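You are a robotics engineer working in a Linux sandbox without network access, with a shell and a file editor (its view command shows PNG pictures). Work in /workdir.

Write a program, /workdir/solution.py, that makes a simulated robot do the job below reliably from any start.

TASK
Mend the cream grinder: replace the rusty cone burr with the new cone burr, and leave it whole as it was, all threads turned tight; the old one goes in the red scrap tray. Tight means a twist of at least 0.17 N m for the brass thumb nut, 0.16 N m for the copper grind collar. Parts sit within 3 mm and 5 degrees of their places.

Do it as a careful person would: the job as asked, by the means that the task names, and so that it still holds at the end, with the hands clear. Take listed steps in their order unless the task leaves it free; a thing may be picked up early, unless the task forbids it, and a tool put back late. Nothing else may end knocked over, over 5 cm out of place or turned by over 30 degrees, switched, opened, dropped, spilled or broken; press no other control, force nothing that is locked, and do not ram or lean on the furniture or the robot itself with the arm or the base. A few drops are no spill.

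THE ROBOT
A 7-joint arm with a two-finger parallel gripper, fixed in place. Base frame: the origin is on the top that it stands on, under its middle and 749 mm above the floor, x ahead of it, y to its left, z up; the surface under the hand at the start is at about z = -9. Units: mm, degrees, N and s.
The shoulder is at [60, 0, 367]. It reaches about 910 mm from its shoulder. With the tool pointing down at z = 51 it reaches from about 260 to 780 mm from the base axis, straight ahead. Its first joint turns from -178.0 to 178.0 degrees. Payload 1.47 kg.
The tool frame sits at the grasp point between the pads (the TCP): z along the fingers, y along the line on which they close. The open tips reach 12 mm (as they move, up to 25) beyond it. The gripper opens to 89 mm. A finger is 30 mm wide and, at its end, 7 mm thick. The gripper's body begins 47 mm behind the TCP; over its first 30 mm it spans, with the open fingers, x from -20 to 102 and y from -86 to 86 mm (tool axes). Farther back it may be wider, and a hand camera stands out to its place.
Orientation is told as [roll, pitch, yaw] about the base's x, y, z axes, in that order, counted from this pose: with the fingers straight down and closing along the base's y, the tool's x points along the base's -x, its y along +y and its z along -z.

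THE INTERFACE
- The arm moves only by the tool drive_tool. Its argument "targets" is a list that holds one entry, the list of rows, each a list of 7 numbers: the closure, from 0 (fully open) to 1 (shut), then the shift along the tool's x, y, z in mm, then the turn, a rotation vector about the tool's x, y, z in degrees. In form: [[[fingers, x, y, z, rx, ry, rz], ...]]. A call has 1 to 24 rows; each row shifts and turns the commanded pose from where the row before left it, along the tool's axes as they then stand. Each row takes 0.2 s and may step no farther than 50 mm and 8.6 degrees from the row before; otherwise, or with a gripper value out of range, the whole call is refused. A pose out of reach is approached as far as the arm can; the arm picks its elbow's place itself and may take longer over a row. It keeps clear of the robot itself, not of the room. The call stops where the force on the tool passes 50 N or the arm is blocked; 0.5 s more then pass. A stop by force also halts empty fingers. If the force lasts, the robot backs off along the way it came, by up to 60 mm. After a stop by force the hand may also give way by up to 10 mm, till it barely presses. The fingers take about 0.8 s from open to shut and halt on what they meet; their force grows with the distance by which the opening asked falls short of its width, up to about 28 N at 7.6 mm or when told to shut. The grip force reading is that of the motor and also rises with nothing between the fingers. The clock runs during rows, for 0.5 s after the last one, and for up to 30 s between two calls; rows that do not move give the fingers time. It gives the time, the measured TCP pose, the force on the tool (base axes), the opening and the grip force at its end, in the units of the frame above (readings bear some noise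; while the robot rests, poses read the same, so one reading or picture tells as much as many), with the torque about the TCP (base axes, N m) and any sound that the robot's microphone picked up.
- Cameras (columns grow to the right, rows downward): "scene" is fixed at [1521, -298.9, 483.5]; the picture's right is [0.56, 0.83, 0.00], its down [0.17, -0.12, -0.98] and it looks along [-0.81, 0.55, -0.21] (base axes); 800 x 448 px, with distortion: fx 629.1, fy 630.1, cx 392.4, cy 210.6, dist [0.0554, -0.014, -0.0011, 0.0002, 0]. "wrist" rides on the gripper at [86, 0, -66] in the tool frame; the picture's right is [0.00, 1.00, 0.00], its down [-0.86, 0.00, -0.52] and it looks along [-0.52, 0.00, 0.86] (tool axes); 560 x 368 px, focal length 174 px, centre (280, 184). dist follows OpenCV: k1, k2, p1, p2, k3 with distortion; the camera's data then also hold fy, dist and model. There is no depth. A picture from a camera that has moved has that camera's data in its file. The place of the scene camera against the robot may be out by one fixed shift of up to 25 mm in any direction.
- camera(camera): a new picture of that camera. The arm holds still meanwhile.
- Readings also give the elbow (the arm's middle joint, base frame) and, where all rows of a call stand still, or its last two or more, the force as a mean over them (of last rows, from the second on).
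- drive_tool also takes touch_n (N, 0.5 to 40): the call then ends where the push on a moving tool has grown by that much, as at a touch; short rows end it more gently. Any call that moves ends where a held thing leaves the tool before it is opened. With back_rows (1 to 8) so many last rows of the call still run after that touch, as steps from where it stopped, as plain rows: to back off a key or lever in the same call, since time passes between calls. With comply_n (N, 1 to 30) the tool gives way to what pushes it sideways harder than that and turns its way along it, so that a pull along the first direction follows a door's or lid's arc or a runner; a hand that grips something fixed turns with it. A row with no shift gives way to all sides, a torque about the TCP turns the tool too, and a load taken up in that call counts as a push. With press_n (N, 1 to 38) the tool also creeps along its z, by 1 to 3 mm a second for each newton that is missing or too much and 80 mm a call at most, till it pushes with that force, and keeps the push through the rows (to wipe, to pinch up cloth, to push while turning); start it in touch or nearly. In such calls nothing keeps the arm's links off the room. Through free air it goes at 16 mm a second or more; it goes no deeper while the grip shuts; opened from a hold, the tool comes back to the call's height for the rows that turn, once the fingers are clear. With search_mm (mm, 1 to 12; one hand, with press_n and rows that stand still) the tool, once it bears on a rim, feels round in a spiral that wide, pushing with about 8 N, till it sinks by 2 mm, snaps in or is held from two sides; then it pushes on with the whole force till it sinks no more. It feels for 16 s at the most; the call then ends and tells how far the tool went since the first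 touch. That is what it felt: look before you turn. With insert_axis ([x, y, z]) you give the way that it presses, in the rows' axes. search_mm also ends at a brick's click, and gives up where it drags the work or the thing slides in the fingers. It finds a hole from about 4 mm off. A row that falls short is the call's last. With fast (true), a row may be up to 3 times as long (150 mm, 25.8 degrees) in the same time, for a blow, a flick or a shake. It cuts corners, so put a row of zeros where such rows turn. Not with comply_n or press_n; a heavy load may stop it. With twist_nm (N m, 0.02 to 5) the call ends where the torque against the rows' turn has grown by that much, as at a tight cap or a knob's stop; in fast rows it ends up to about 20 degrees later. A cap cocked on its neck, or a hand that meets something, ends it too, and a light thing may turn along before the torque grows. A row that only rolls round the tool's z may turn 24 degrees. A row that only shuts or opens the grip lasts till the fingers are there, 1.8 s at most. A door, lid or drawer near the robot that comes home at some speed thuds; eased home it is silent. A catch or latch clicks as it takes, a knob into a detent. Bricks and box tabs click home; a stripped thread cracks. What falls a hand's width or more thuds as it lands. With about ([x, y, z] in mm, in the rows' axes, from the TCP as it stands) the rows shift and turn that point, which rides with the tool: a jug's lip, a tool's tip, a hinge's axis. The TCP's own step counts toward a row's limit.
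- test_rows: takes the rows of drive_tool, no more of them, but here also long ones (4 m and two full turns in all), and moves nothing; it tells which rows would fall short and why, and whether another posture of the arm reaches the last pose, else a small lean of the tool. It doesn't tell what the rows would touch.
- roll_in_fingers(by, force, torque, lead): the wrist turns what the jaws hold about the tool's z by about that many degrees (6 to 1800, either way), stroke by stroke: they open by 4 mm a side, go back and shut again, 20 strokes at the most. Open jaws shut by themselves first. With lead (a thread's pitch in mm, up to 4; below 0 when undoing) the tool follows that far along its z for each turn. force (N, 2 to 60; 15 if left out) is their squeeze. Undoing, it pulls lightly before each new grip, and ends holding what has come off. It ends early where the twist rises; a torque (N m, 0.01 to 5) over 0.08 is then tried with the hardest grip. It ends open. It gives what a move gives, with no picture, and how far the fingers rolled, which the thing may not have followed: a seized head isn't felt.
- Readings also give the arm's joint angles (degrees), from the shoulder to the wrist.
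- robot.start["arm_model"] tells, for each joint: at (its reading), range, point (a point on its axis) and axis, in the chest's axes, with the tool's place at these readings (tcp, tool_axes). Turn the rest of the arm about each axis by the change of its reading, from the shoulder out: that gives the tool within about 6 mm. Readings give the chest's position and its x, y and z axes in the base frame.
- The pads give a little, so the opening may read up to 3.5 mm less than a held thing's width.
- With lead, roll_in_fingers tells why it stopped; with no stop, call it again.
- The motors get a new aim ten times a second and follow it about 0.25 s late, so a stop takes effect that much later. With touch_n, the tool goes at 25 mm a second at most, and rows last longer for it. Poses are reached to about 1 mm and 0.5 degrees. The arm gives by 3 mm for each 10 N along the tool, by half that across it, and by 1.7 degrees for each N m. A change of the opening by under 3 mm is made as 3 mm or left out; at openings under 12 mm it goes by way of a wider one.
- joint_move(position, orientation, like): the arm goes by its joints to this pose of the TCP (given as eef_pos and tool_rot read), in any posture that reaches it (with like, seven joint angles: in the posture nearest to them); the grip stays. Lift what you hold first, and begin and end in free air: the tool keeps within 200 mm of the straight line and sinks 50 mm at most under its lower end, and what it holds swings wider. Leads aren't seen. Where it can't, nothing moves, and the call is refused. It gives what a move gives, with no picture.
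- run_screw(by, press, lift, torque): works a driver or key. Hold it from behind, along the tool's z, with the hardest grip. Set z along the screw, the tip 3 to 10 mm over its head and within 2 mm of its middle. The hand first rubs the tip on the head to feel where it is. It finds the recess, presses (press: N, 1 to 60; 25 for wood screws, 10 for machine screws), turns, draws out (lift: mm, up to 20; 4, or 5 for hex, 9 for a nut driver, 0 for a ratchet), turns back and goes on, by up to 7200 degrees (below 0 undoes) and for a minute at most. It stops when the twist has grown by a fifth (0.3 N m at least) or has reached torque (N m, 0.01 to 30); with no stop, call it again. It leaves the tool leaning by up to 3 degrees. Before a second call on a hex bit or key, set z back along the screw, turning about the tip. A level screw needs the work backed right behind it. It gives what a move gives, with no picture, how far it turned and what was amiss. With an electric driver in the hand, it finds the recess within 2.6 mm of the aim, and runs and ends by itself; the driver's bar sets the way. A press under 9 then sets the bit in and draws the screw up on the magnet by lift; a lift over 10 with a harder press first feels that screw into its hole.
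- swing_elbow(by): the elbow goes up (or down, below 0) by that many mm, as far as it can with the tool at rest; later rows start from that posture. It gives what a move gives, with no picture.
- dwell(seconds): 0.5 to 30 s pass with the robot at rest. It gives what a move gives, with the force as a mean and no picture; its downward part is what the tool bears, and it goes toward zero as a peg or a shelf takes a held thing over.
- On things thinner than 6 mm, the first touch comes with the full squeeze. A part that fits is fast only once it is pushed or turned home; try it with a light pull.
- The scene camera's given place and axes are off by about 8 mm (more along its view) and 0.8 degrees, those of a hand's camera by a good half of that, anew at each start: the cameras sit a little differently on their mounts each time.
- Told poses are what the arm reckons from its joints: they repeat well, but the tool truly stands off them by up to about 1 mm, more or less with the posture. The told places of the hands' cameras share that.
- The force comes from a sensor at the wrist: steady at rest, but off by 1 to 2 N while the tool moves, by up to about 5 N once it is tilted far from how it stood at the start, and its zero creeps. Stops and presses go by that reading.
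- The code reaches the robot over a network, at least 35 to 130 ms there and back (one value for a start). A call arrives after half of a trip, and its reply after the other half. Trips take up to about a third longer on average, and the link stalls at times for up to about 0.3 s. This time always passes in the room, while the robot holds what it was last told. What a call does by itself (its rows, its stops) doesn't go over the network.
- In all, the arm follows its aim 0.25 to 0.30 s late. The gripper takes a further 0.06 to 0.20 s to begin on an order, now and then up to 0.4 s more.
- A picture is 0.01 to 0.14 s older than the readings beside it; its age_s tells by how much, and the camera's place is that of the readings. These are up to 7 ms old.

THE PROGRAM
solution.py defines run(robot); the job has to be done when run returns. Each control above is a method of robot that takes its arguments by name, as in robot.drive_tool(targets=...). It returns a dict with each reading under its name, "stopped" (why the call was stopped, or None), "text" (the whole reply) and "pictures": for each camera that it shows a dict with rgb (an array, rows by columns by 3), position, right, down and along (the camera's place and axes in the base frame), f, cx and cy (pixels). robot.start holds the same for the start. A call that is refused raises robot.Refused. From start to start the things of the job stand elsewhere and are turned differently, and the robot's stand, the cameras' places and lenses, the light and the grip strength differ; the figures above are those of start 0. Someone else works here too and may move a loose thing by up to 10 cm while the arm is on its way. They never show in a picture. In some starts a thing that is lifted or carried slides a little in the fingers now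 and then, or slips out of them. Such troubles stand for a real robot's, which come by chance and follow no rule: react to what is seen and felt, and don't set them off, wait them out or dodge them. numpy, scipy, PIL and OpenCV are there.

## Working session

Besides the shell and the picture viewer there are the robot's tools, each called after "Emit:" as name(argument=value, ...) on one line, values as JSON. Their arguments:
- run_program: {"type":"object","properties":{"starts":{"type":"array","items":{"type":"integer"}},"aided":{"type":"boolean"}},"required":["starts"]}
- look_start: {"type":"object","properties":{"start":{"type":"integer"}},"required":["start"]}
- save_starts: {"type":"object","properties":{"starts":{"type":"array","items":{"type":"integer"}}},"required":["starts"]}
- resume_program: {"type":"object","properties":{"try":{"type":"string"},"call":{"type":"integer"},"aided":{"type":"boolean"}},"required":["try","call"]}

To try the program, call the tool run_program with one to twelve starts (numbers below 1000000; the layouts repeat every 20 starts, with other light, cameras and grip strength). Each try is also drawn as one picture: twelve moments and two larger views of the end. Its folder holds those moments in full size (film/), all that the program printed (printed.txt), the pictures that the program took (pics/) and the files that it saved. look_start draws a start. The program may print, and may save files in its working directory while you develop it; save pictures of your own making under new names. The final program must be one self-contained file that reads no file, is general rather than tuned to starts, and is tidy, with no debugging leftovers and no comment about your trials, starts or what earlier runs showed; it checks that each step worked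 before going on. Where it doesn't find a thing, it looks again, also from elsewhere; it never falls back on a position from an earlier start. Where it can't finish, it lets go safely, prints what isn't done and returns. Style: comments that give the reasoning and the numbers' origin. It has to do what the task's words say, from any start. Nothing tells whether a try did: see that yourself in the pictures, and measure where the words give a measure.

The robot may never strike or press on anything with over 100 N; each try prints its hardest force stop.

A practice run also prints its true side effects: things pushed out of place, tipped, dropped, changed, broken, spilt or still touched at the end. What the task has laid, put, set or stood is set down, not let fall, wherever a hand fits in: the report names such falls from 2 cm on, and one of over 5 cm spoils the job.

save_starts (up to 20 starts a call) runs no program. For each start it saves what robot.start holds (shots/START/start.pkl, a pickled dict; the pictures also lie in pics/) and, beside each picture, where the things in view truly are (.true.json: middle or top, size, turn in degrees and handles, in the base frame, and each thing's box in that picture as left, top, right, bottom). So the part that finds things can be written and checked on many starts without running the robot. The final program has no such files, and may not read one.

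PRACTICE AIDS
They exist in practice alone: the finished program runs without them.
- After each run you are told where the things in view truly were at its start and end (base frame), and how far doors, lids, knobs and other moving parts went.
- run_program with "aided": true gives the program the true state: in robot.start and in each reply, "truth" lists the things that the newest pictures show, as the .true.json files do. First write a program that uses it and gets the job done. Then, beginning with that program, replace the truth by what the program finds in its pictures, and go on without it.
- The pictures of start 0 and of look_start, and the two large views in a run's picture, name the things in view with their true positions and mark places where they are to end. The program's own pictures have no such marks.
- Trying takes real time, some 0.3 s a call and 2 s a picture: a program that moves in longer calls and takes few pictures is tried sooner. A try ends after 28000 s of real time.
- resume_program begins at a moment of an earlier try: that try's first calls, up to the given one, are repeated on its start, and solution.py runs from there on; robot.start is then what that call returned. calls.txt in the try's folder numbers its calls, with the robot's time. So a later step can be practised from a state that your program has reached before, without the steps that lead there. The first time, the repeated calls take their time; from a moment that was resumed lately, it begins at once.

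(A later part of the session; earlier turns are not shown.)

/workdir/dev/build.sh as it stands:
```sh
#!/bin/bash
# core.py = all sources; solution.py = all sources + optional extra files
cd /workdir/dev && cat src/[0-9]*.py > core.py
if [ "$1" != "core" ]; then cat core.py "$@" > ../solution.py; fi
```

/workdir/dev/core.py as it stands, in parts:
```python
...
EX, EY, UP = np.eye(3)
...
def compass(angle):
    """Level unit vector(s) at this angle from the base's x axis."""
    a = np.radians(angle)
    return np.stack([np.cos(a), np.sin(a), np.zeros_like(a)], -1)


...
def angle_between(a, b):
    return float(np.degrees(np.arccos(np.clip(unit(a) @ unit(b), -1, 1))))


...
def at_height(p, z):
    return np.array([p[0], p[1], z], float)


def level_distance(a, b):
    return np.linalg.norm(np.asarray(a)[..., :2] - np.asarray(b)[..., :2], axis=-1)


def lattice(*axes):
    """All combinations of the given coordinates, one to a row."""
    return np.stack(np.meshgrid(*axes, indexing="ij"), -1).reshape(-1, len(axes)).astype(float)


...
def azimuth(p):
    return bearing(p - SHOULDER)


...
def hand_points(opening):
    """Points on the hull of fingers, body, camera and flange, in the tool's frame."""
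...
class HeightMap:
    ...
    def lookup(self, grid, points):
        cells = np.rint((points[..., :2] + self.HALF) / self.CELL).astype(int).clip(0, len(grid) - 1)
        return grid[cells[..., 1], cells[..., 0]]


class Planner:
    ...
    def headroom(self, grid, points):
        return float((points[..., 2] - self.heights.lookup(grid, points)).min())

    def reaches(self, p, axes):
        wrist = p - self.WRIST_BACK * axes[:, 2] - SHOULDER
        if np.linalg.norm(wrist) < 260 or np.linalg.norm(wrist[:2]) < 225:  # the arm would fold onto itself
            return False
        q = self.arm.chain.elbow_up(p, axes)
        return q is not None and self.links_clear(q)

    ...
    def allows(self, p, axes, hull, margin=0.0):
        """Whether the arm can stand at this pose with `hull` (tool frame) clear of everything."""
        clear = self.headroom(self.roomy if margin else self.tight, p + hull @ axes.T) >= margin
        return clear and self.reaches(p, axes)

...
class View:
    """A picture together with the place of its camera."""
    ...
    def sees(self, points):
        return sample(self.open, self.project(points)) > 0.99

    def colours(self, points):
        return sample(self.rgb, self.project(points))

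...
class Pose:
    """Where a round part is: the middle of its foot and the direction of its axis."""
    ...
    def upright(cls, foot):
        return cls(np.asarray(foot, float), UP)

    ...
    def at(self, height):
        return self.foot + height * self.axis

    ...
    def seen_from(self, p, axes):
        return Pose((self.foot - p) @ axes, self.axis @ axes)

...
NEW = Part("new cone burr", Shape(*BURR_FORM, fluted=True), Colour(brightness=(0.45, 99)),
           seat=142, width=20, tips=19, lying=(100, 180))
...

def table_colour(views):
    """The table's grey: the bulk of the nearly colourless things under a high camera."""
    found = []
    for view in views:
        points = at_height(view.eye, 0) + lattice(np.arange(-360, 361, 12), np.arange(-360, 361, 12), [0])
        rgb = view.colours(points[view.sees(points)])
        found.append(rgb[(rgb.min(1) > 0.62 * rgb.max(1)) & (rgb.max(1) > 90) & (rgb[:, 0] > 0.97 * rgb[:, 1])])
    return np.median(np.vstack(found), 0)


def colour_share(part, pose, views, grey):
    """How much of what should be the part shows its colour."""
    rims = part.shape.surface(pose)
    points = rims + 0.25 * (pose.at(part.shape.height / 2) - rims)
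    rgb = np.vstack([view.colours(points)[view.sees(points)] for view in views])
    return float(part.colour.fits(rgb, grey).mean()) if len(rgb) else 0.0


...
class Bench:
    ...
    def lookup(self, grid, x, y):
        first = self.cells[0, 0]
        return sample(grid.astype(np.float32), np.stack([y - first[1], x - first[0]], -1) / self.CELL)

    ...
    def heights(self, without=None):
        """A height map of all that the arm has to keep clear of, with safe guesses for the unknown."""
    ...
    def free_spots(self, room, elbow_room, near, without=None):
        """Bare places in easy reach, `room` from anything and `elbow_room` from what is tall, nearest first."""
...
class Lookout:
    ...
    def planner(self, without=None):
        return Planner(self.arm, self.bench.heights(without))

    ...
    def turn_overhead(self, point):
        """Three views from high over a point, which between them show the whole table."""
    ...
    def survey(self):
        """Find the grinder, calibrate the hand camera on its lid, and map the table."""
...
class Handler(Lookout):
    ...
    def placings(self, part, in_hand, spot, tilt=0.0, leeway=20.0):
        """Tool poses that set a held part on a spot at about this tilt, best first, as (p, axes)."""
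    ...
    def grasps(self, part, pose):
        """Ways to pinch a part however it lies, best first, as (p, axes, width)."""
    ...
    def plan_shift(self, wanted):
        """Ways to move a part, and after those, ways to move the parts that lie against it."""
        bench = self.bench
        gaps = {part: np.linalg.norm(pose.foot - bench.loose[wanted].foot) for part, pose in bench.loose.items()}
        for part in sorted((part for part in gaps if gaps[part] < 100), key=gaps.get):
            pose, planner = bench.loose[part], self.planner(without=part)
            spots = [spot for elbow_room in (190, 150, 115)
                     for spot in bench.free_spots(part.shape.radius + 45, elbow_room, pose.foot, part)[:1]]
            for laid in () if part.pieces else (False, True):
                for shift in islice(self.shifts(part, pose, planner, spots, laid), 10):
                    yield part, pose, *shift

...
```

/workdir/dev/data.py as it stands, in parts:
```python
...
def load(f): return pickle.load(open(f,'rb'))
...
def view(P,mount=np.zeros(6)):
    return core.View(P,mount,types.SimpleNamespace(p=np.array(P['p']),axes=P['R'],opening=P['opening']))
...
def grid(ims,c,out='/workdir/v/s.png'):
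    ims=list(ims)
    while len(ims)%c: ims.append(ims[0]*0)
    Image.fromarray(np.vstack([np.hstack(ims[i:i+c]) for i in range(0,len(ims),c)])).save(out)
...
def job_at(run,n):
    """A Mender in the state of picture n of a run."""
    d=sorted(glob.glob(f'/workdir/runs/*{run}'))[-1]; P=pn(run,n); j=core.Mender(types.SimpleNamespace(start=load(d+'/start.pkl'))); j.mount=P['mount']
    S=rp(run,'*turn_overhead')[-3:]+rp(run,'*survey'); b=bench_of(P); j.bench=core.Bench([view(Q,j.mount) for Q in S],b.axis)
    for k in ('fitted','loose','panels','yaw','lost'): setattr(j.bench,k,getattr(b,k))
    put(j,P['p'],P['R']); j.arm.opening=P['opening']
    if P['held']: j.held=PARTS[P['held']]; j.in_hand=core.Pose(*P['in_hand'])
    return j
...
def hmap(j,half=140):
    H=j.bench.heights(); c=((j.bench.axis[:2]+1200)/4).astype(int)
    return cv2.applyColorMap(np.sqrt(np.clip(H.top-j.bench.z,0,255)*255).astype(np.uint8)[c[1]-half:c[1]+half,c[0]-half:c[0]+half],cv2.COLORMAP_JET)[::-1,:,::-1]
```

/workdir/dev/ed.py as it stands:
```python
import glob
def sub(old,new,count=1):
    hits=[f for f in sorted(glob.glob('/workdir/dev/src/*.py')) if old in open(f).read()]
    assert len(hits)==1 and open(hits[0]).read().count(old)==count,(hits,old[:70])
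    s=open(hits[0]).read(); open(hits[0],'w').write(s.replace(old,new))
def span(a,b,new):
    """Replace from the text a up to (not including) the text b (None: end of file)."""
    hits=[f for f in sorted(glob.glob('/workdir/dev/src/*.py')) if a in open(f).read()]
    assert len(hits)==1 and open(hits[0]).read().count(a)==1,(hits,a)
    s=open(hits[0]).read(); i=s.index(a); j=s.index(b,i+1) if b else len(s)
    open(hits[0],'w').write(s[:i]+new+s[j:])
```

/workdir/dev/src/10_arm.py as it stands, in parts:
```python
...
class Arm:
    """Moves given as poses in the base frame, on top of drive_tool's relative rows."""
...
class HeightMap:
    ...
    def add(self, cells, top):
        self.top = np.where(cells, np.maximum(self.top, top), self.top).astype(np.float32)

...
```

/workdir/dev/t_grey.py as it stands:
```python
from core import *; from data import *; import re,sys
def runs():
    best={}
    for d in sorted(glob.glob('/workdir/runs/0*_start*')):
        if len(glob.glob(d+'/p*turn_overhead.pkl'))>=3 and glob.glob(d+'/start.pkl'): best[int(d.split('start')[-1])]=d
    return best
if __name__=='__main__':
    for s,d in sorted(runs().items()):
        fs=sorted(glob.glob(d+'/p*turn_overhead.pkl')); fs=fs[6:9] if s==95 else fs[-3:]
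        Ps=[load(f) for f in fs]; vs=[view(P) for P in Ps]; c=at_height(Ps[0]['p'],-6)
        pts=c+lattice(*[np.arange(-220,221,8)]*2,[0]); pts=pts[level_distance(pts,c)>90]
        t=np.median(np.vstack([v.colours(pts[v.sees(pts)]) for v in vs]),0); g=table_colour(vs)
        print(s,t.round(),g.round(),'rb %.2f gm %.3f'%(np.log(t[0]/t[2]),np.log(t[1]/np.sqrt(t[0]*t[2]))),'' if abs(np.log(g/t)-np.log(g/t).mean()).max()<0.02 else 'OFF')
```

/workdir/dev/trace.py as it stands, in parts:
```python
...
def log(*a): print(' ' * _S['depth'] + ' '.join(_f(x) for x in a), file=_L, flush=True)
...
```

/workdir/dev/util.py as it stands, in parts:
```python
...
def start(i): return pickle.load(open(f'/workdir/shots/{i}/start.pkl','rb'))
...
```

View /workdir/v/s.png

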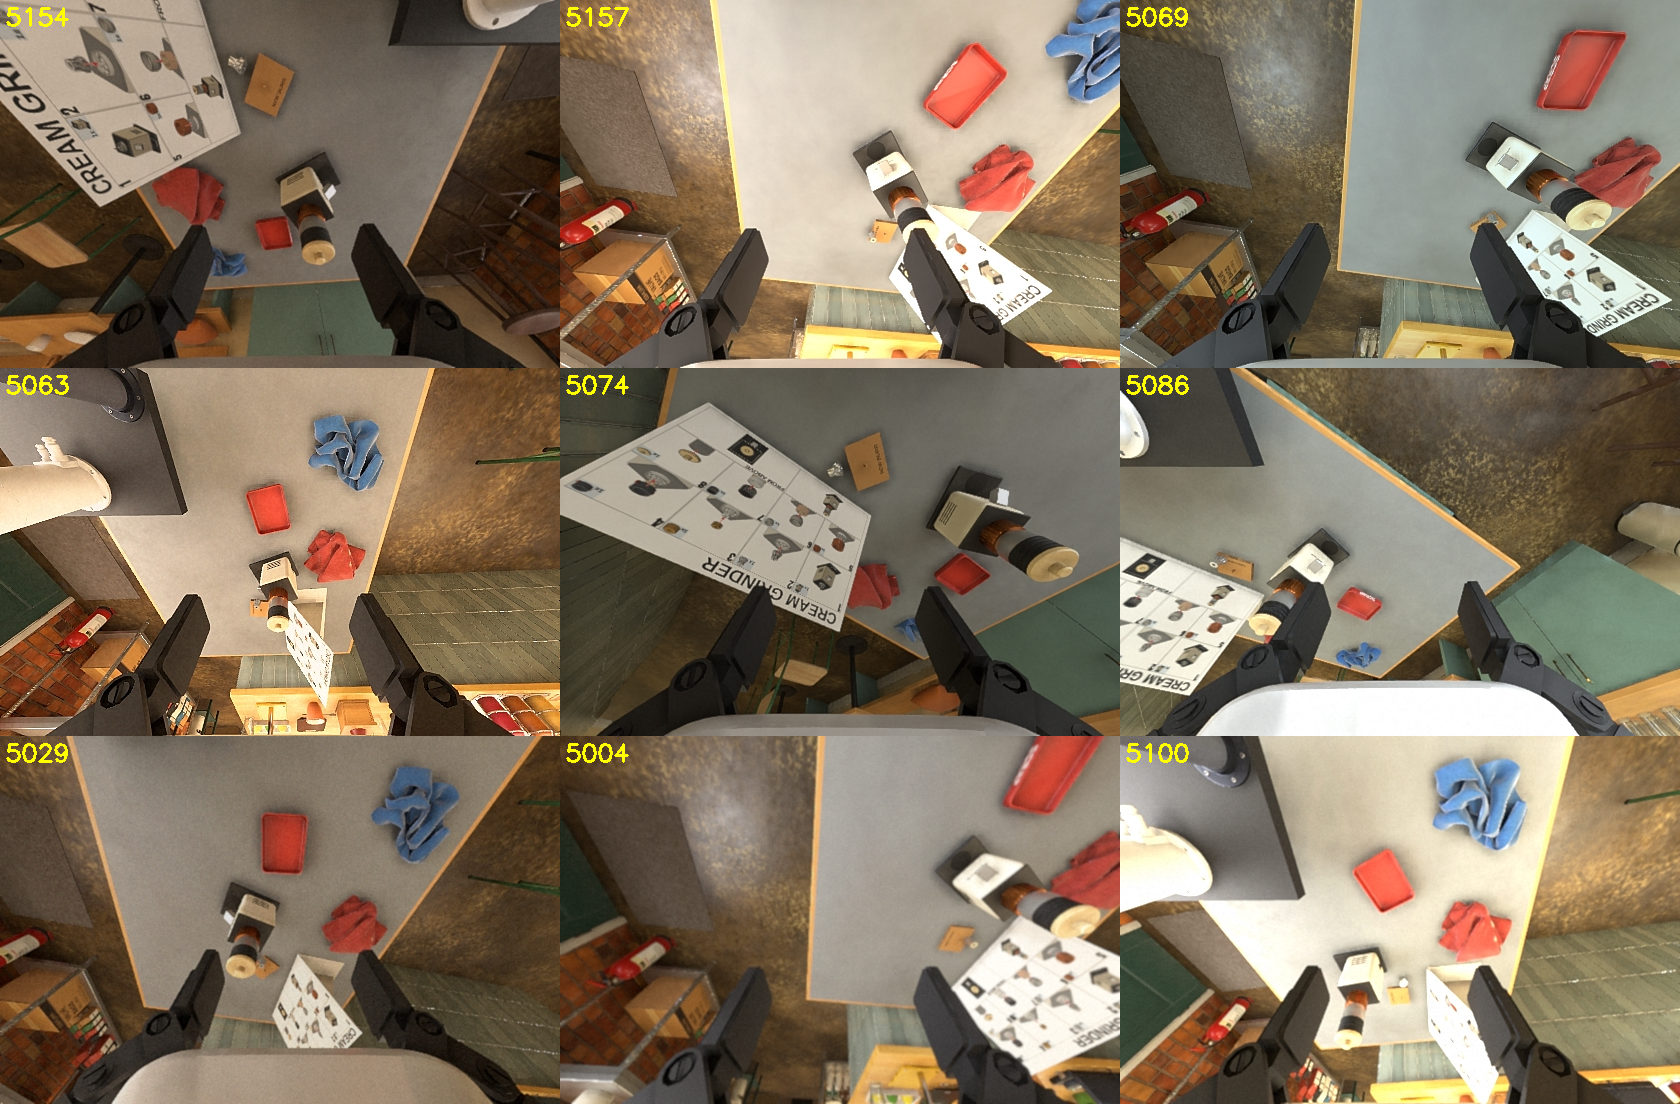

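```bash
cd /workdir/dev; python3 - <<'E'
from ed import *
span('def table_colour(views):','def colour_share(','''def table_colour(views):
    """The table's grey: the commonest light colour under a high camera, whatever cast the camera has."""
    below = lattice(np.arange(-360, 361, 12), np.arange(-360, 361, 12), [0])
    spots = [at_height(view.eye, 0) + below for view in views]
    rgb = np.vstack([view.colours(points[view.sees(points)]) for view, points in zip(views, spots)]) + 1
    casts = np.rint(100 * np.log(rgb[:, ::2] / rgb[:, 1:2])).astype(int).clip(-99, 99) + 99  # red and blue over green
    counts = np.zeros((199, 199))
    np.add.at(counts, tuple(casts.T), rgb.min(1) ** 2)  # the floor is darker than the table
    common = ndimage.gaussian_filter(counts, 4)[tuple(casts.T)]
    return np.median(rgb[(common > 0.5 * common.max()) & (rgb.max(1) > 75)], 0)


''')
E
./build.sh core; cat > t_grey2.py <<'E'
from t_grey import *
rng=np.random.default_rng(0); worst=[]
for s,d in sorted(runs().items()):
    fs=sorted(glob.glob(d+'/p*turn_overhead.pkl')); fs=fs[:9] if s==95 else fs
    Ps=[load(f) for f in fs]; vs=[view(P) for P in Ps]; c=at_height(Ps[-1]['p'],-6)
    pts=c+lattice(*[np.arange(-220,221,8)]*2,[0]); pts=pts[level_distance(pts,c)>90]
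    t=np.median(np.vstack([v.colours(pts[v.sees(pts)]) for v in vs[-3:]]),0)
    st=load(d+'/start.pkl'); v0=View(st['pictures']['wrist'],arm=Arm(types.SimpleNamespace(start=st)))
    sv=[view(load(f)) for f in sorted(glob.glob(d+'/p*survey.pkl'))]
    sets={'start':[v0],'first':vs[:3],'last':vs[-3:],'all':vs[-3:]+sv}; base={id(v):v.rgb for v in [v0]+vs+sv}
    for gain in ([1,1,1],[0.8,1,1.25],[1.15,1,0.8],[0.7,0.7,0.7]):
        for v in [v0]+vs+sv: v.rgb=np.minimum(base[id(v)]*np.float32(gain),255)
        for k,w in sets.items():
            e=np.log(table_colour(w)/np.minimum(t*gain,255)); worst.append((abs(e-e.mean()).max(),abs(e.mean()),s,k,gain))
for k in ('start','first','last','all'):
    W=[w for w in worst if w[3]==k]
    print(k,[(round(w[0],3),w[2],w[4]) for w in sorted(W,key=lambda w:-w[0])[:4]],[(round(w[1],2),w[2],w[4]) for w in sorted(W,key=lambda w:-w[1])[:4]])
E
python3 t_grey2.py | sed 's/np.float64//g'
```

```text
start [((0.081), 8, [1.15, 1, 0.8]), ((0.08), 8, [0.7, 0.7, 0.7]), ((0.079), 8, [1, 1, 1]), ((0.078), 8, [0.8, 1, 1.25])] [((0.34), 73, [0.7, 0.7, 0.7]), ((0.34), 73, [1, 1, 1]), ((0.31), 73, [1.15, 1, 0.8]), ((0.3), 73, [0.8, 1, 1.25])]
first [((0.078), 83, [0.7, 0.7, 0.7]), ((0.077), 83, [1.15, 1, 0.8]), ((0.076), 83, [1, 1, 1]), ((0.074), 8, [1.15, 1, 0.8])] [((0.16), 47, [0.7, 0.7, 0.7]), ((0.15), 47, [1, 1, 1]), ((0.15), 47, [1.15, 1, 0.8]), ((0.15), 47, [0.8, 1, 1.25])]
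last [((0.078), 83, [0.7, 0.7, 0.7]), ((0.077), 83, [1.15, 1, 0.8]), ((0.076), 83, [1, 1, 1]), ((0.074), 8, [1.15, 1, 0.8])] [((0.12), 8, [0.7, 0.7, 0.7]), ((0.11), 83, [0.7, 0.7, 0.7]), ((0.11), 8, [1, 1, 1]), ((0.1), 8, [1.15, 1, 0.8])]
all [((0.079), 8, [0.7, 0.7, 0.7]), ((0.078), 83, [0.7, 0.7, 0.7]), ((0.078), 83, [1, 1, 1]), ((0.077), 8, [1.15, 1, 0.8])] [((0.13), 8, [0.7, 0.7, 0.7]), ((0.12), 8, [1, 1, 1]), ((0.12), 8, [1.15, 1, 0.8]), ((0.11), 8, [0.8, 1, 1.25])]
```

```bash
cd /workdir/dev; sed -n '76,100p' ../runs/059_start99/log.txt | grep pic; python3 - <<'E'
from core import *; from data import *
j=job_at('059_start99',19); b=j.bench
for foot,t,y in (([344.6,551.5,5.0],98.3,171),([313.3,561.7,5.8],101.3,-28),([325.8,551.6,5.0],98.9,173),([315.2,562.5,2.1],94.8,-30)):
    pose=Pose(np.array(foot),np.sin(np.radians(t))*compass(y)+np.cos(np.radians(t))*UP); b.lost={}; b.loose[NEW]=pose; P=j.planner(NEW)
    spots=[s for e in (190,150,115) for s in b.free_spots(60,e,pose.foot,NEW)[:1]]; print(pose.foot,y,azimuth(pose.foot),spots)
    out={}
    for p,R,w in j.grasps(NEW,pose):
        ih=pose.seen_from(p,R); sl=round(angle_between(ih.axis,-UP))
        if sl>90 or w!=20: continue
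        hull=np.vstack([hand_points(w+18),hand_points(w+8)])
        c=P.headroom(P.tight,p-1.5*UP+hull@R.T)>=0; r=P.reaches(p,R) and P.reaches(p+70*UP,R)
        pl=c and r and any(P.allows(*q,hull,2.5) for s in spots for q in j.placings(NEW,ih,s,0,30))
        out.setdefault((sl,round(np.sign(ih.axis[0]))),set()).add('P' if pl else 'g' if c and r else 'c' if not c else 'r')
    print({k:''.join(sorted(v)) for k,v in sorted(out.items())})
E
```

```text
    #75 pic 17 examine
    #78 pic 18 examine
    #81 pic 19 examine
[344.6 551.5   5. ] 171 62.70413281040874 [array([328.69, 553.55,  -9.2 ]), array([346.69, 547.55,  -9.2 ]), array([346.69, 547.55,  -9.2 ])]
{(40, -1): 'c', (40, 1): 'c', (45, -1): 'c', (45, 1): 'c', (50, -1): 'c', (50, 1): 'c', (55, -1): 'c', (55, 1): 'c', (60, -1): 'c', (60, 1): 'c', (65, -1): 'c', (65, 1): 'c', (70, -1): 'c', (70, 1): 'c', (75, -1): 'c', (75, 1): 'c', (80, -1): 'c', (80, 1): 'c', (85, -1): 'c', (85, 1): 'c', (90, -1): 'c', (90, 1): 'c'}
[313.3 561.7   5.8] -28 65.72688851936101 [array([310.69, 553.55,  -9.2 ]), array([310.69, 553.55,  -9.2 ]), array([310.69, 553.55,  -9.2 ])]
{(45, -1): 'cr', (45, 1): 'c', (50, -1): 'cr', (50, 1): 'c', (55, -1): 'c', (55, 1): 'c', (60, -1): 'c', (60, 1): 'c', (65, -1): 'c', (65, 1): 'c', (70, -1): 'c', (70, 1): 'c', (75, -1): 'c', (75, 1): 'c', (80, -1): 'c', (80, 1): 'c', (85, -1): 'c', (85, 1): 'c', (90, -1): 'c', (90, 1): 'c'}
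[325.8 551.6   5. ] 173 64.27193500034329 [array([328.69, 553.55,  -9.2 ]), array([328.69, 553.55,  -9.2 ]), array([328.69, 553.55,  -9.2 ])]
{(40, -1): 'c', (40, 1): 'c', (45, -1): 'c', (45, 1): 'c', (50, -1): 'c', (50, 1): 'c', (55, -1): 'c', (55, 1): 'c', (60, -1): 'c', (60, 1): 'c', (65, -1): 'c', (65, 1): 'c', (70, -1): 'c', (70, 1): 'c', (75, -1): 'c', (75, 1): 'c', (80, -1): 'c', (80, 1): 'c', (85, -1): 'c', (85, 1): 'c', (90, -1): 'c', (90, 1): 'c'}
[315.2 562.5   2.1] -30 65.5967322404685 [array([316.69, 553.55,  -9.2 ]), array([316.69, 553.55,  -9.2 ]), array([316.69, 553.55,  -9.2 ])]
{(35, -1): 'cr', (35, 1): 'c', (40, -1): 'cr', (40, 1): 'c', (45, -1): 'cr', (45, 1): 'c', (50, -1): 'cr', (50, 1): 'c', (55, -1): 'c', (55, 1): 'c', (60, -1): 'c', (60, 1): 'c', (65, -1): 'c', (65, 1): 'c', (70, -1): 'c', (70, 1): 'c', (75, -1): 'c', (75, 1): 'c', (80, -1): 'c', (80, 1): 'c', (85, -1): 'c', (85, 1): 'c', (90, -1): 'cg', (90, 1): 'Pc'}
```

```bash
cd /workdir/dev; python3 - <<'E'
from core import *; from data import *
j=job_at('059_start99',19); b=j.bench
foot,t,y=([344.6,551.5,5.0],98.3,171)
pose=Pose(np.array(foot),np.sin(np.radians(t))*compass(y)+np.cos(np.radians(t))*UP); b.lost={}; b.loose[NEW]=pose; P=j.planner(NEW)
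print(b.z)
for p,R,w in j.grasps(NEW,pose):
    ih=pose.seen_from(p,R); sl=round(angle_between(ih.axis,-UP))
    if sl not in (50,70,85,90) or w!=20 or abs(R[2,1])>0.01: continue
    hull=np.vstack([hand_points(w+18),hand_points(w+8)]); X=p-1.5*UP+hull@R.T; h=X[:,2]-P.heights.lookup(P.tight,X); k=h.argmin()
    print(sl,ih.foot,round(h[k],1),X[k],hull[k])
print(sorted({(h[1],h[0]) for h in NEW.holds if h[3]==20 and 0<=h[1]<=100 and h[1]%10==0}))
im=cv2.resize(hmap(j).copy(),None,fx=2,fy=2,interpolation=0); P0=pn('059_start99',18); grid([im[:368,:560],P0['rgb']],2)
E
```

```text
-9.200429061425893
50 [24.53 -0.01 35.69] -41.9 [275.93 607.94  18.86] [-15.   -45.   -31.76]
50 [-24.53  -0.01  35.69] -41.9 [275.91 607.94  18.85] [ 15.    45.   -31.76]
70 [28.96 -0.01 28.02] -25.5 [285.42 606.43  35.3 ] [-15.   -45.   -31.76]
70 [-28.96  -0.01  28.02] -25.5 [285.41 606.44  35.3 ] [ 15.    45.   -31.76]
50 [29.03 -0.01 36.19] -45.0 [272.6  608.46  15.83] [-15.   -45.   -31.76]
50 [10.03 -0.   36.19] -30.8 [285.09 606.49  30.01] [-15.   -45.   -31.76]
50 [-10.03  -0.    36.19] -30.8 [285.07 606.49  30.01] [ 15.    45.   -31.76]
50 [-29.03  -0.01  36.19] -45.0 [272.59 608.47  15.83] [ 15.    45.   -31.76]
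85 [30.4  -0.01 21.52] -2.9 [294.59 616.12  57.89] [-15.  -56.  -45.1]
85 [-30.4   -0.01  21.52] -2.9 [294.57 616.12  57.89] [ 15.   56.  -45.1]
90 [30.5 -0.  19.3] -0.1 [299.72 615.31  60.66] [-15.  -56.  -45.1]
90 [-30.5  -0.   19.3] -0.1 [299.7  615.31  60.65] [ 15.   56.  -45.1]
70 [33.46 -0.01 28.52] -27.2 [281.27 607.09  33.6 ] [-15.   -45.   -31.76]
70 [-33.46  -0.01  28.52] -27.2 [281.26 607.09  33.6 ] [ 15.    45.   -31.76]
85 [34.9  -0.01 22.02] -3.5 [290.15 616.82  57.34] [-15.  -56.  -45.1]
85 [-34.9   -0.01  22.02] -3.5 [290.13 616.83  57.34] [ 15.   56.  -45.1]
90 [35.   -0.01 19.8 ] -0.3 [295.25 616.02  60.5 ] [-15.  -56.  -45.1]
90 [-35.    -0.01  19.8 ] -0.3 [295.23 616.02  60.5 ] [ 15.   56.  -45.1]
[(0, -6), (0, -1), (0, 4.0), (10, -6), (10, -1), (10, 4.0), (20, -6), (20, -1), (20, 4.0), (30, -6), (30, -1), (30, 4.0), (40, -6), (40, -1), (40, 4.0), (50, -1), (50, 4.0), (60, -1), (60, 4.0), (70, -1), (70, 4.0), (80, -1), (80, 4.0), (90, -1), (90, 4.0), (100, -1), (100, 4.0)]
```

View /workdir/v/s.png

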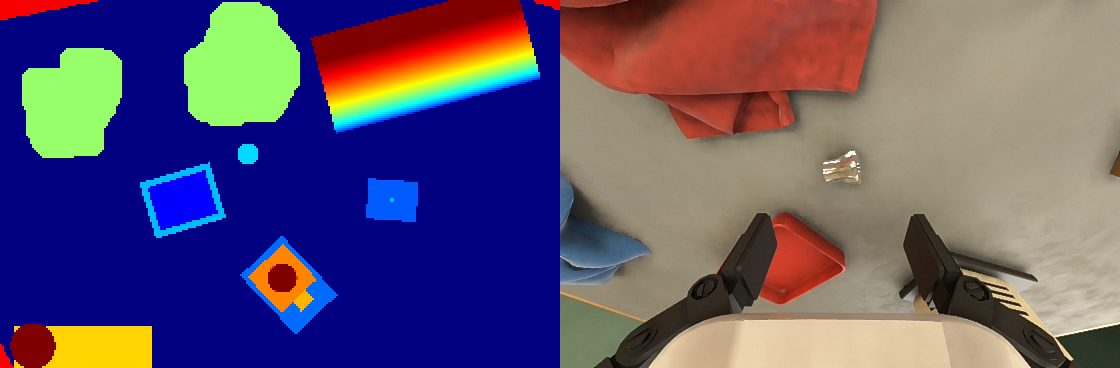

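```bash
cd /workdir/dev; python3 - <<'E'
from ed import *
sub('''            spots = [spot for elbow_room in (190, 150, 115)
                     for spot in bench.free_spots(part.shape.radius + 45, elbow_room, pose.foot, part)[:1]]
            for laid in () if part.pieces else (False, True):
''','''            # Picking a part up off its side takes more room than taking it upright.
            for laid, room in () if part.pieces else ((False, 45), (True, 85), (True, 45)):
                spots = [spot for elbow_room in (190, 150, 115)
                         for spot in bench.free_spots(part.shape.radius + room, elbow_room, pose.foot, part)[:1]]
''')
E
./build.sh trace.py; awk 'length>120' core.py; (python3 t_far.py 0 0 3 0 19 10 > /tmp/a.txt &  python3 t_far.py 0 0 3 1 2 3 4 14 12 > /tmp/b.txt; wait); cat /tmp/a.txt /tmp/b.txt
```

```text
0 633 100 153 | a16/100 a15/100 a12/100 1s
19 720 100 85 | a35/100 NONE0 a46/100 3s
10 700 100 -110 | a50/10 a49/10 a48/10 1s
1 737 100 -68 | a15/100 a15/100 a15/100 2s
2 184 0 40 | a20/0 a20/0 a20/0 1s
3 623 0 -55 | handy handy handy 0s
4 704 0 28 | a0/0 a0/0 a0/0 1s
14 417 100 -38 | a24/100 a3/95 a0/100 1s
12 621 100 -169 | a12/100 a13/100 a12/100 1s
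```

Emit:
run_program(starts=[95,5154,5157,5069,5063,5074,5029,5004,5100,5061,5056,5039], aided=true)

```text
start 95: the program ran to its end; ended at 748 s after 370 calls; force stops 0; side effects: none; picture: runs/068_start95/film.png
truly, at the start (base frame, mm): cream grinder middle [491.0, -229.0, 89.0], turned -38.0 degrees; new cone burr middle [734.0, -258.0, 25.0], turned -71.0 degrees; dosing hopper middle [503.0, -214.0, 189.0], turned -38.0 degrees; bellows middle [503.0, -214.0, 225.0], turned -38.0 degrees; bellows lid middle [503.0, -214.0, 253.0], turned -38.0 degrees; copper grind collar middle [503.0, -214.0, 158.0], turned -38.0 degrees; red scrap tray top [362.0, 113.0, 2.0], turned -82.0 degrees
truly, at the end (base frame, mm): cream grinder middle [491.0, -229.0, 89.0], turned -38.0 degrees; dosing hopper middle [503.0, -215.0, 189.0], turned -38.0 degrees; bellows middle [503.0, -215.0, 225.0], turned -38.0 degrees; bellows lid middle [503.0, -215.0, 253.0], turned -38.0 degrees; copper grind collar middle [503.0, -214.0, 158.0], turned 9.0 degrees; rusty cone burr middle [362.0, 115.0, 17.0], turned 7.0 degrees; red scrap tray top [362.0, 113.0, 2.0], turned -82.0 degrees; spare part card middle [714.0, -232.0, 10.0], turned -52.0 degrees
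truly, parts that move: brown cake box inner wall turns from 90 (shut) to 0 (open) degrees: 0 at the start, 0 to 0 on the way, 0 at the end; brown cake box wall top turns from 90 (shut) to 0 (open) degrees: -0 at the start, -0 to -0 on the way, -0 at the end; brown cake box front wall turns from 90 (shut) to 0 (open) degrees: -0 at the start, -0 to -0 on the way, -0 at the end; brown cake box right front ear turns from 90 (shut) to 0 (open) degrees: -0 at the start, -0 to -0 on the way, -0 at the end
The grinder is mended.

start 5154: the program ran to its end; ended at 908 s after 434 calls; force stops 0; side effects: none; picture: runs/068_start5154/film.png
truly, at the start (base frame, mm): cream grinder middle [446.0, -235.0, 89.0], turned -148.0 degrees; new cone burr middle [159.0, -406.0, 10.0], turned -49.0 degrees; dosing hopper middle [456.0, -251.0, 189.0], turned -148.0 degrees; bellows middle [456.0, -251.0, 224.0], turned -148.0 degrees; bellows lid middle [456.0, -251.0, 253.0], turned -148.0 degrees; copper grind collar middle [456.0, -251.0, 158.0], turned -148.0 degrees; red scrap tray top [663.0, -339.0, 2.0], turned -169.0 degrees; spare part card middle [203.0, -344.0, 10.0], turned 156.0 degrees; grinder leaflet middle [118.0, -553.0, 131.0], turned -169.0 degrees
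truly, at the end (base frame, mm): cream grinder middle [446.0, -235.0, 89.0], turned -148.0 degrees; dosing hopper middle [456.0, -252.0, 189.0], turned -148.0 degrees; bellows middle [456.0, -252.0, 224.0], turned -148.0 degrees; bellows lid middle [456.0, -252.0, 253.0], turned -148.0 degrees; copper grind collar middle [456.0, -251.0, 158.0], turned -102.0 degrees; rusty cone burr middle [662.0, -338.0, 17.0], turned -143.0 degrees
The grinder is mended.

start 5157: the program ran to its end; ended at 903 s after 416 calls; force stops 0; side effects: none; picture: runs/068_start5157/film.png
truly, at the start (base frame, mm): cream grinder middle [502.0, 217.0, 91.0], turned -57.0 degrees; new cone burr middle [772.0, 206.0, 27.0], turned -26.0 degrees; dosing hopper middle [518.0, 227.0, 190.0], turned -57.0 degrees; bellows middle [518.0, 227.0, 226.0], turned -57.0 degrees; bellows lid middle [518.0, 227.0, 254.0], turned -57.0 degrees; copper grind collar middle [518.0, 227.0, 160.0], turned -57.0 degrees; red scrap tray top [315.0, 368.0, 4.0], turned -31.0 degrees
truly, at the end (base frame, mm): cream grinder middle [502.0, 217.0, 91.0], turned -57.0 degrees; dosing hopper middle [519.0, 227.0, 190.0], turned -57.0 degrees; bellows middle [519.0, 227.0, 226.0], turned -58.0 degrees; bellows lid middle [519.0, 227.0, 254.0], turned -58.0 degrees; copper grind collar middle [518.0, 227.0, 160.0], turned -9.0 degrees; rusty cone burr middle [318.0, 369.0, 19.0], turned -28.0 degrees; red scrap tray top [315.0, 368.0, 4.0], turned -31.0 degrees
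Trying again: the brass thumb nut slipped out of the fingers.
The grinder is mended.

start 5069: the program ran to its end; ended at 837 s after 423 calls; force stops 0; side effects: none; picture: runs/068_start5069/film.png
truly, at the start (base frame, mm): cream grinder middle [513.0, 208.0, 88.0], turned -25.0 degrees; new cone burr middle [736.0, 237.0, 24.0], turned 73.0 degrees; dosing hopper middle [521.0, 225.0, 188.0], turned -25.0 degrees; bellows middle [521.0, 225.0, 223.0], turned -25.0 degrees; bellows lid middle [521.0, 225.0, 252.0], turned -25.0 degrees; copper grind collar middle [521.0, 225.0, 157.0], turned -25.0 degrees; red scrap tray top [328.0, 311.0, 1.0], turned -2.0 degrees
truly, at the end (base frame, mm): cream grinder middle [512.0, 208.0, 88.0], turned -25.0 degrees; dosing hopper middle [521.0, 225.0, 188.0], turned -25.0 degrees; bellows middle [521.0, 225.0, 223.0], turned -25.0 degrees; bellows lid middle [521.0, 225.0, 252.0], turned -25.0 degrees; copper grind collar middle [521.0, 225.0, 157.0], turned 23.0 degrees; rusty cone burr middle [327.0, 310.0, 16.0], turned -2.0 degrees; red scrap tray top [328.0, 311.0, 1.0], turned -2.0 degrees; red scrap tray middle [328.0, 311.0, 9.0], turned -2.0 degrees
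Trying again: the brass thumb nut slipped out of the fingers.
The grinder is mended.

start 5063: the program ran to its end; ended at 993 s after 507 calls; force stops 0; side effects: none; picture: runs/068_start5063/film.png
truly, at the start (base frame, mm): cream grinder middle [392.0, 446.0, 88.0], turned 22.0 degrees; new cone burr middle [562.0, 369.0, 24.0], turned 63.0 degrees; dosing hopper middle [385.0, 464.0, 188.0], turned 22.0 degrees; bellows middle [385.0, 464.0, 223.0], turned 22.0 degrees; bellows lid middle [385.0, 464.0, 252.0], turned 22.0 degrees; copper grind collar middle [385.0, 464.0, 157.0], turned 22.0 degrees; red scrap tray top [158.0, 438.0, 1.0], turned 13.0 degrees
truly, at the end (base frame, mm): cream grinder middle [392.0, 446.0, 88.0], turned 22.0 degrees; dosing hopper middle [385.0, 464.0, 188.0], turned 21.0 degrees; bellows middle [386.0, 464.0, 223.0], turned 21.0 degrees; bellows lid middle [386.0, 464.0, 252.0], turned 21.0 degrees; copper grind collar middle [385.0, 464.0, 157.0], turned 69.0 degrees; rusty cone burr middle [160.0, 438.0, 16.0], turned 44.0 degrees; red scrap tray top [158.0, 438.0, 1.0], turned 13.0 degrees; red t-shirt middle [344.0, 668.0, 19.0], its own corners (two of the hem, then the upper outer ends) [[369.0, 618.0, 0.0], [338.0, 672.0, -2.0], [404.0, 703.0, -2.0], [230.0, 620.0, -2.0]], the middle of its top edge [307.0, 712.0, -1.0], 22% lying open
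Trying again: the brass thumb nut does not screw down.
The grinder is mended.

start 5074: the program ran to its end; ended at 1221 s after 581 calls; force stops 0; side effects: none; picture: runs/068_start5074/film.png
truly, at the start (base frame, mm): cream grinder middle [481.0, 149.0, 82.0], turned -103.0 degrees; new cone burr middle [400.0, -175.0, 3.0], turned -4.0 degrees; dosing hopper middle [500.0, 144.0, 182.0], turned -103.0 degrees; bellows middle [500.0, 144.0, 217.0], turned -103.0 degrees; bellows lid middle [500.0, 144.0, 246.0], turned -103.0 degrees; copper grind collar middle [500.0, 144.0, 151.0], turned -103.0 degrees; red scrap tray top [709.0, 229.0, -5.0], turned -124.0 degrees; grinder leaflet middle [475.0, -308.0, 124.0], turned -124.0 degrees; spare part card middle [387.0, -100.0, 3.0], turned -159.0 degrees
truly, at the end (base frame, mm): cream grinder middle [481.0, 149.0, 82.0], turned -104.0 degrees; dosing hopper middle [500.0, 145.0, 182.0], turned -103.0 degrees; bellows middle [500.0, 145.0, 217.0], turned -104.0 degrees; bellows lid middle [500.0, 144.0, 246.0], turned -105.0 degrees; copper grind collar middle [500.0, 145.0, 151.0], turned -76.0 degrees; rusty cone burr middle [708.0, 231.0, 10.0], turned -101.0 degrees; red scrap tray top [709.0, 229.0, -5.0], turned -124.0 degrees
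truly, parts that move: brown cake box lid turns from 90 (shut) to 0 (open) degrees: 0 at the start, 0 to 0 on the way, 0 at the end; brown cake box right lid wing turns from 90 (shut) to 0 (open) degrees: 0 at the start, 0 to 0 on the way, 0 at the end; brown cake box lid flap turns from 90 (shut) to 0 (open) degrees: 0 at the start, 0 to 0 on the way, 0 at the end
Trying again: the new cone burr slipped out of the fingers.
Trying again: the new cone burr slipped out of the fingers.
Trying again: the hopper with its bellows and lid slipped out of the fingers.
Trying again: the brass thumb nut slipped out of the fingers.
Trying again: the brass thumb nut slipped out of the fingers.
The grinder is mended.

start 5029: the program ran to its end; ended at 813 s after 397 calls; force stops 0; side effects: none; picture: runs/068_start5029/film.png
truly, at the start (base frame, mm): cream grinder middle [512.0, 208.0, 89.0], turned -25.0 degrees; new cone burr middle [736.0, 237.0, 25.0], turned 73.0 degrees; dosing hopper middle [521.0, 225.0, 189.0], turned -25.0 degrees; bellows middle [521.0, 225.0, 224.0], turned -25.0 degrees; bellows lid middle [521.0, 225.0, 253.0], turned -25.0 degrees; copper grind collar middle [521.0, 225.0, 158.0], turned -25.0 degrees; red scrap tray top [328.0, 311.0, 2.0], turned -2.0 degrees; red scrap tray middle [328.0, 311.0, 11.0], turned -2.0 degrees
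truly, at the end (base frame, mm): cream grinder middle [512.0, 208.0, 89.0], turned -25.0 degrees; dosing hopper middle [520.0, 225.0, 189.0], turned -26.0 degrees; bellows middle [519.0, 225.0, 224.0], turned -27.0 degrees; bellows lid middle [519.0, 225.0, 253.0], turned -27.0 degrees; copper grind collar middle [521.0, 225.0, 158.0], turned 22.0 degrees; rusty cone burr middle [330.0, 309.0, 17.0], turned -3.0 degrees; red scrap tray top [328.0, 311.0, 2.0], turned -2.0 degrees; red scrap tray middle [328.0, 311.0, 11.0], turned -2.0 degrees
truly, parts that move: brown cake box front wall turns from 90 (shut) to 0 (open) degrees: -0 at the start, -0 to -0 on the way, -0 at the end; brown cake box inner wall turns from 90 (shut) to 0 (open) degrees: 0 at the start, 0 to 0 on the way, 0 at the end; brown cake box right front ear turns from 90 (shut) to 0 (open) degrees: -0 at the start, -0 to -0 on the way, -0 at the end
The grinder is mended.

start 5004: the program ran to its end; ended at 832 s after 409 calls; force stops 0; side effects: none; picture: runs/068_start5004/film.png
truly, at the start (base frame, mm): cream grinder middle [483.0, 195.0, 86.0], turned -38.0 degrees; new cone burr middle [710.0, 272.0, 22.0], turned -136.0 degrees; dosing hopper middle [495.0, 210.0, 186.0], turned -38.0 degrees; bellows middle [495.0, 210.0, 221.0], turned -38.0 degrees; bellows lid middle [495.0, 210.0, 250.0], turned -38.0 degrees; copper grind collar middle [495.0, 210.0, 155.0], turned -38.0 degrees; red scrap tray top [271.0, 275.0, -1.0], turned -10.0 degrees
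truly, at the end (base frame, mm): cream grinder middle [483.0, 195.0, 86.0], turned -38.0 degrees; dosing hopper middle [495.0, 211.0, 186.0], turned -37.0 degrees; bellows middle [495.0, 211.0, 221.0], turned -37.0 degrees; bellows lid middle [495.0, 211.0, 250.0], turned -37.0 degrees; copper grind collar middle [495.0, 210.0, 155.0], turned 7.0 degrees; rusty cone burr middle [271.0, 273.0, 14.0], turned -16.0 degrees; red scrap tray top [271.0, 275.0, -1.0], turned -10.0 degrees; spare part card middle [711.0, 233.0, 7.0], turned -8.0 degrees
The grinder is mended.

start 5100: the program ran to its end; ended at 876 s after 441 calls; force stops 0; side effects: none; picture: runs/068_start5100/film.png
truly, at the start (base frame, mm): cream grinder middle [425.0, 297.0, 82.0], turned 13.0 degrees; new cone burr middle [512.0, 445.0, 3.0], turned -77.0 degrees; dosing hopper middle [421.0, 316.0, 181.0], turned 13.0 degrees; bellows middle [421.0, 316.0, 217.0], turned 13.0 degrees; bellows lid middle [421.0, 316.0, 245.0], turned 13.0 degrees; copper grind collar middle [421.0, 316.0, 151.0], turned 13.0 degrees; red scrap tray top [133.0, 395.0, -5.0], turned 29.0 degrees; red scrap tray middle [133.0, 395.0, 3.0], turned 29.0 degrees; blue napkin middle [-30.0, 613.0, 8.0], its own corners [[-95.0, 509.0, -9.0], [-1.0, 509.0, -9.0], [-33.0, 716.0, -9.0], [-98.0, 586.0, 15.0]], 25% lying open
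truly, at the end (base frame, mm): cream grinder middle [425.0, 297.0, 82.0], turned 13.0 degrees; dosing hopper middle [422.0, 316.0, 181.0], turned 14.0 degrees; bellows middle [422.0, 316.0, 217.0], turned 13.0 degrees; bellows lid middle [422.0, 316.0, 245.0], turned 13.0 degrees; copper grind collar middle [421.0, 316.0, 151.0], turned 53.0 degrees; rusty cone burr middle [134.0, 395.0, 10.0], turned 57.0 degrees; red scrap tray top [133.0, 395.0, -5.0], turned 29.0 degrees
The grinder is mended.

start 5061: the program ran to its end; ended at 868 s after 432 calls; force stops 0; side effects: none; picture: runs/068_start5061/film.png
truly, at the start (base frame, mm): cream grinder middle [428.0, 367.0, 86.0], turned 14.0 degrees; new cone burr middle [686.0, 389.0, 7.0], turned -103.0 degrees; dosing hopper middle [423.0, 386.0, 186.0], turned 14.0 degrees; bellows middle [423.0, 386.0, 221.0], turned 14.0 degrees; bellows lid middle [423.0, 386.0, 250.0], turned 14.0 degrees; copper grind collar middle [423.0, 386.0, 155.0], turned 14.0 degrees; red scrap tray top [189.0, 397.0, -1.0], turned 32.0 degrees
truly, at the end (base frame, mm): cream grinder middle [428.0, 367.0, 86.0], turned 14.0 degrees; dosing hopper middle [423.0, 386.0, 186.0], turned 15.0 degrees; bellows middle [423.0, 386.0, 221.0], turned 14.0 degrees; bellows lid middle [423.0, 386.0, 250.0], turned 15.0 degrees; copper grind collar middle [423.0, 386.0, 155.0], turned 61.0 degrees; rusty cone burr middle [188.0, 396.0, 14.0], turned 41.0 degrees; red scrap tray top [189.0, 397.0, -1.0], turned 32.0 degrees; spare part card middle [604.0, 425.0, 7.0], turned -22.0 degrees
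The grinder is mended.

start 5056: the program ran to its end; ended at 789 s after 390 calls; force stops 0; side effects: none; picture: runs/068_start5056/film.png
truly, at the start (base frame, mm): cream grinder middle [213.0, 432.0, 82.0], turned -97.0 degrees; new cone burr middle [307.0, 267.0, 18.0], turned 39.0 degrees; dosing hopper middle [232.0, 430.0, 181.0], turned -97.0 degrees; bellows middle [232.0, 430.0, 217.0], turned -97.0 degrees; bellows lid middle [232.0, 430.0, 245.0], turned -97.0 degrees; copper grind collar middle [232.0, 430.0, 151.0], turned -97.0 degrees; red scrap tray top [179.0, 718.0, -5.0], turned -89.0 degrees; grinder leaflet middle [538.0, 157.0, 123.0], turned -69.0 degrees; spare part card middle [289.0, 249.0, 3.0], turned -72.0 degrees
truly, at the end (base frame, mm): cream grinder middle [213.0, 432.0, 82.0], turned -97.0 degrees; dosing hopper middle [232.0, 430.0, 181.0], turned -96.0 degrees; bellows middle [232.0, 430.0, 217.0], turned -96.0 degrees; bellows lid middle [232.0, 430.0, 245.0], turned -96.0 degrees; copper grind collar middle [232.0, 430.0, 151.0], turned -67.0 degrees; rusty cone burr middle [179.0, 717.0, 10.0], turned -77.0 degrees; red scrap tray top [179.0, 718.0, -5.0], turned -89.0 degrees; spare part card middle [289.0, 249.0, 3.0], turned -71.0 degrees
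Trying again: the ring burr slipped out of the fingers.
The grinder is mended.

start 5039: the program ran to its end; ended at 872 s after 434 calls; force stops 0; side effects: none; picture: runs/068_start5039/film.png
truly, at the start (base frame, mm): cream grinder middle [412.0, 292.0, 88.0], turned 43.0 degrees; new cone burr middle [550.0, 528.0, 9.0], turned -141.0 degrees; dosing hopper middle [399.0, 306.0, 188.0], turned 43.0 degrees; bellows middle [399.0, 306.0, 223.0], turned 43.0 degrees; bellows lid middle [399.0, 306.0, 252.0], turned 43.0 degrees; copper grind collar middle [399.0, 306.0, 157.0], turned 43.0 degrees; red scrap tray top [199.0, 463.0, 1.0], turned 17.0 degrees
truly, at the end (base frame, mm): cream grinder middle [412.0, 292.0, 88.0], turned 43.0 degrees; dosing hopper middle [400.0, 306.0, 188.0], turned 43.0 degrees; bellows middle [400.0, 306.0, 223.0], turned 43.0 degrees; bellows lid middle [400.0, 306.0, 252.0], turned 43.0 degrees; copper grind collar middle [399.0, 306.0, 157.0], turned 83.0 degrees; rusty cone burr middle [201.0, 464.0, 16.0], turned 74.0 degrees; red scrap tray top [199.0, 463.0, 1.0], turned 17.0 degrees
The grinder is mended.
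```

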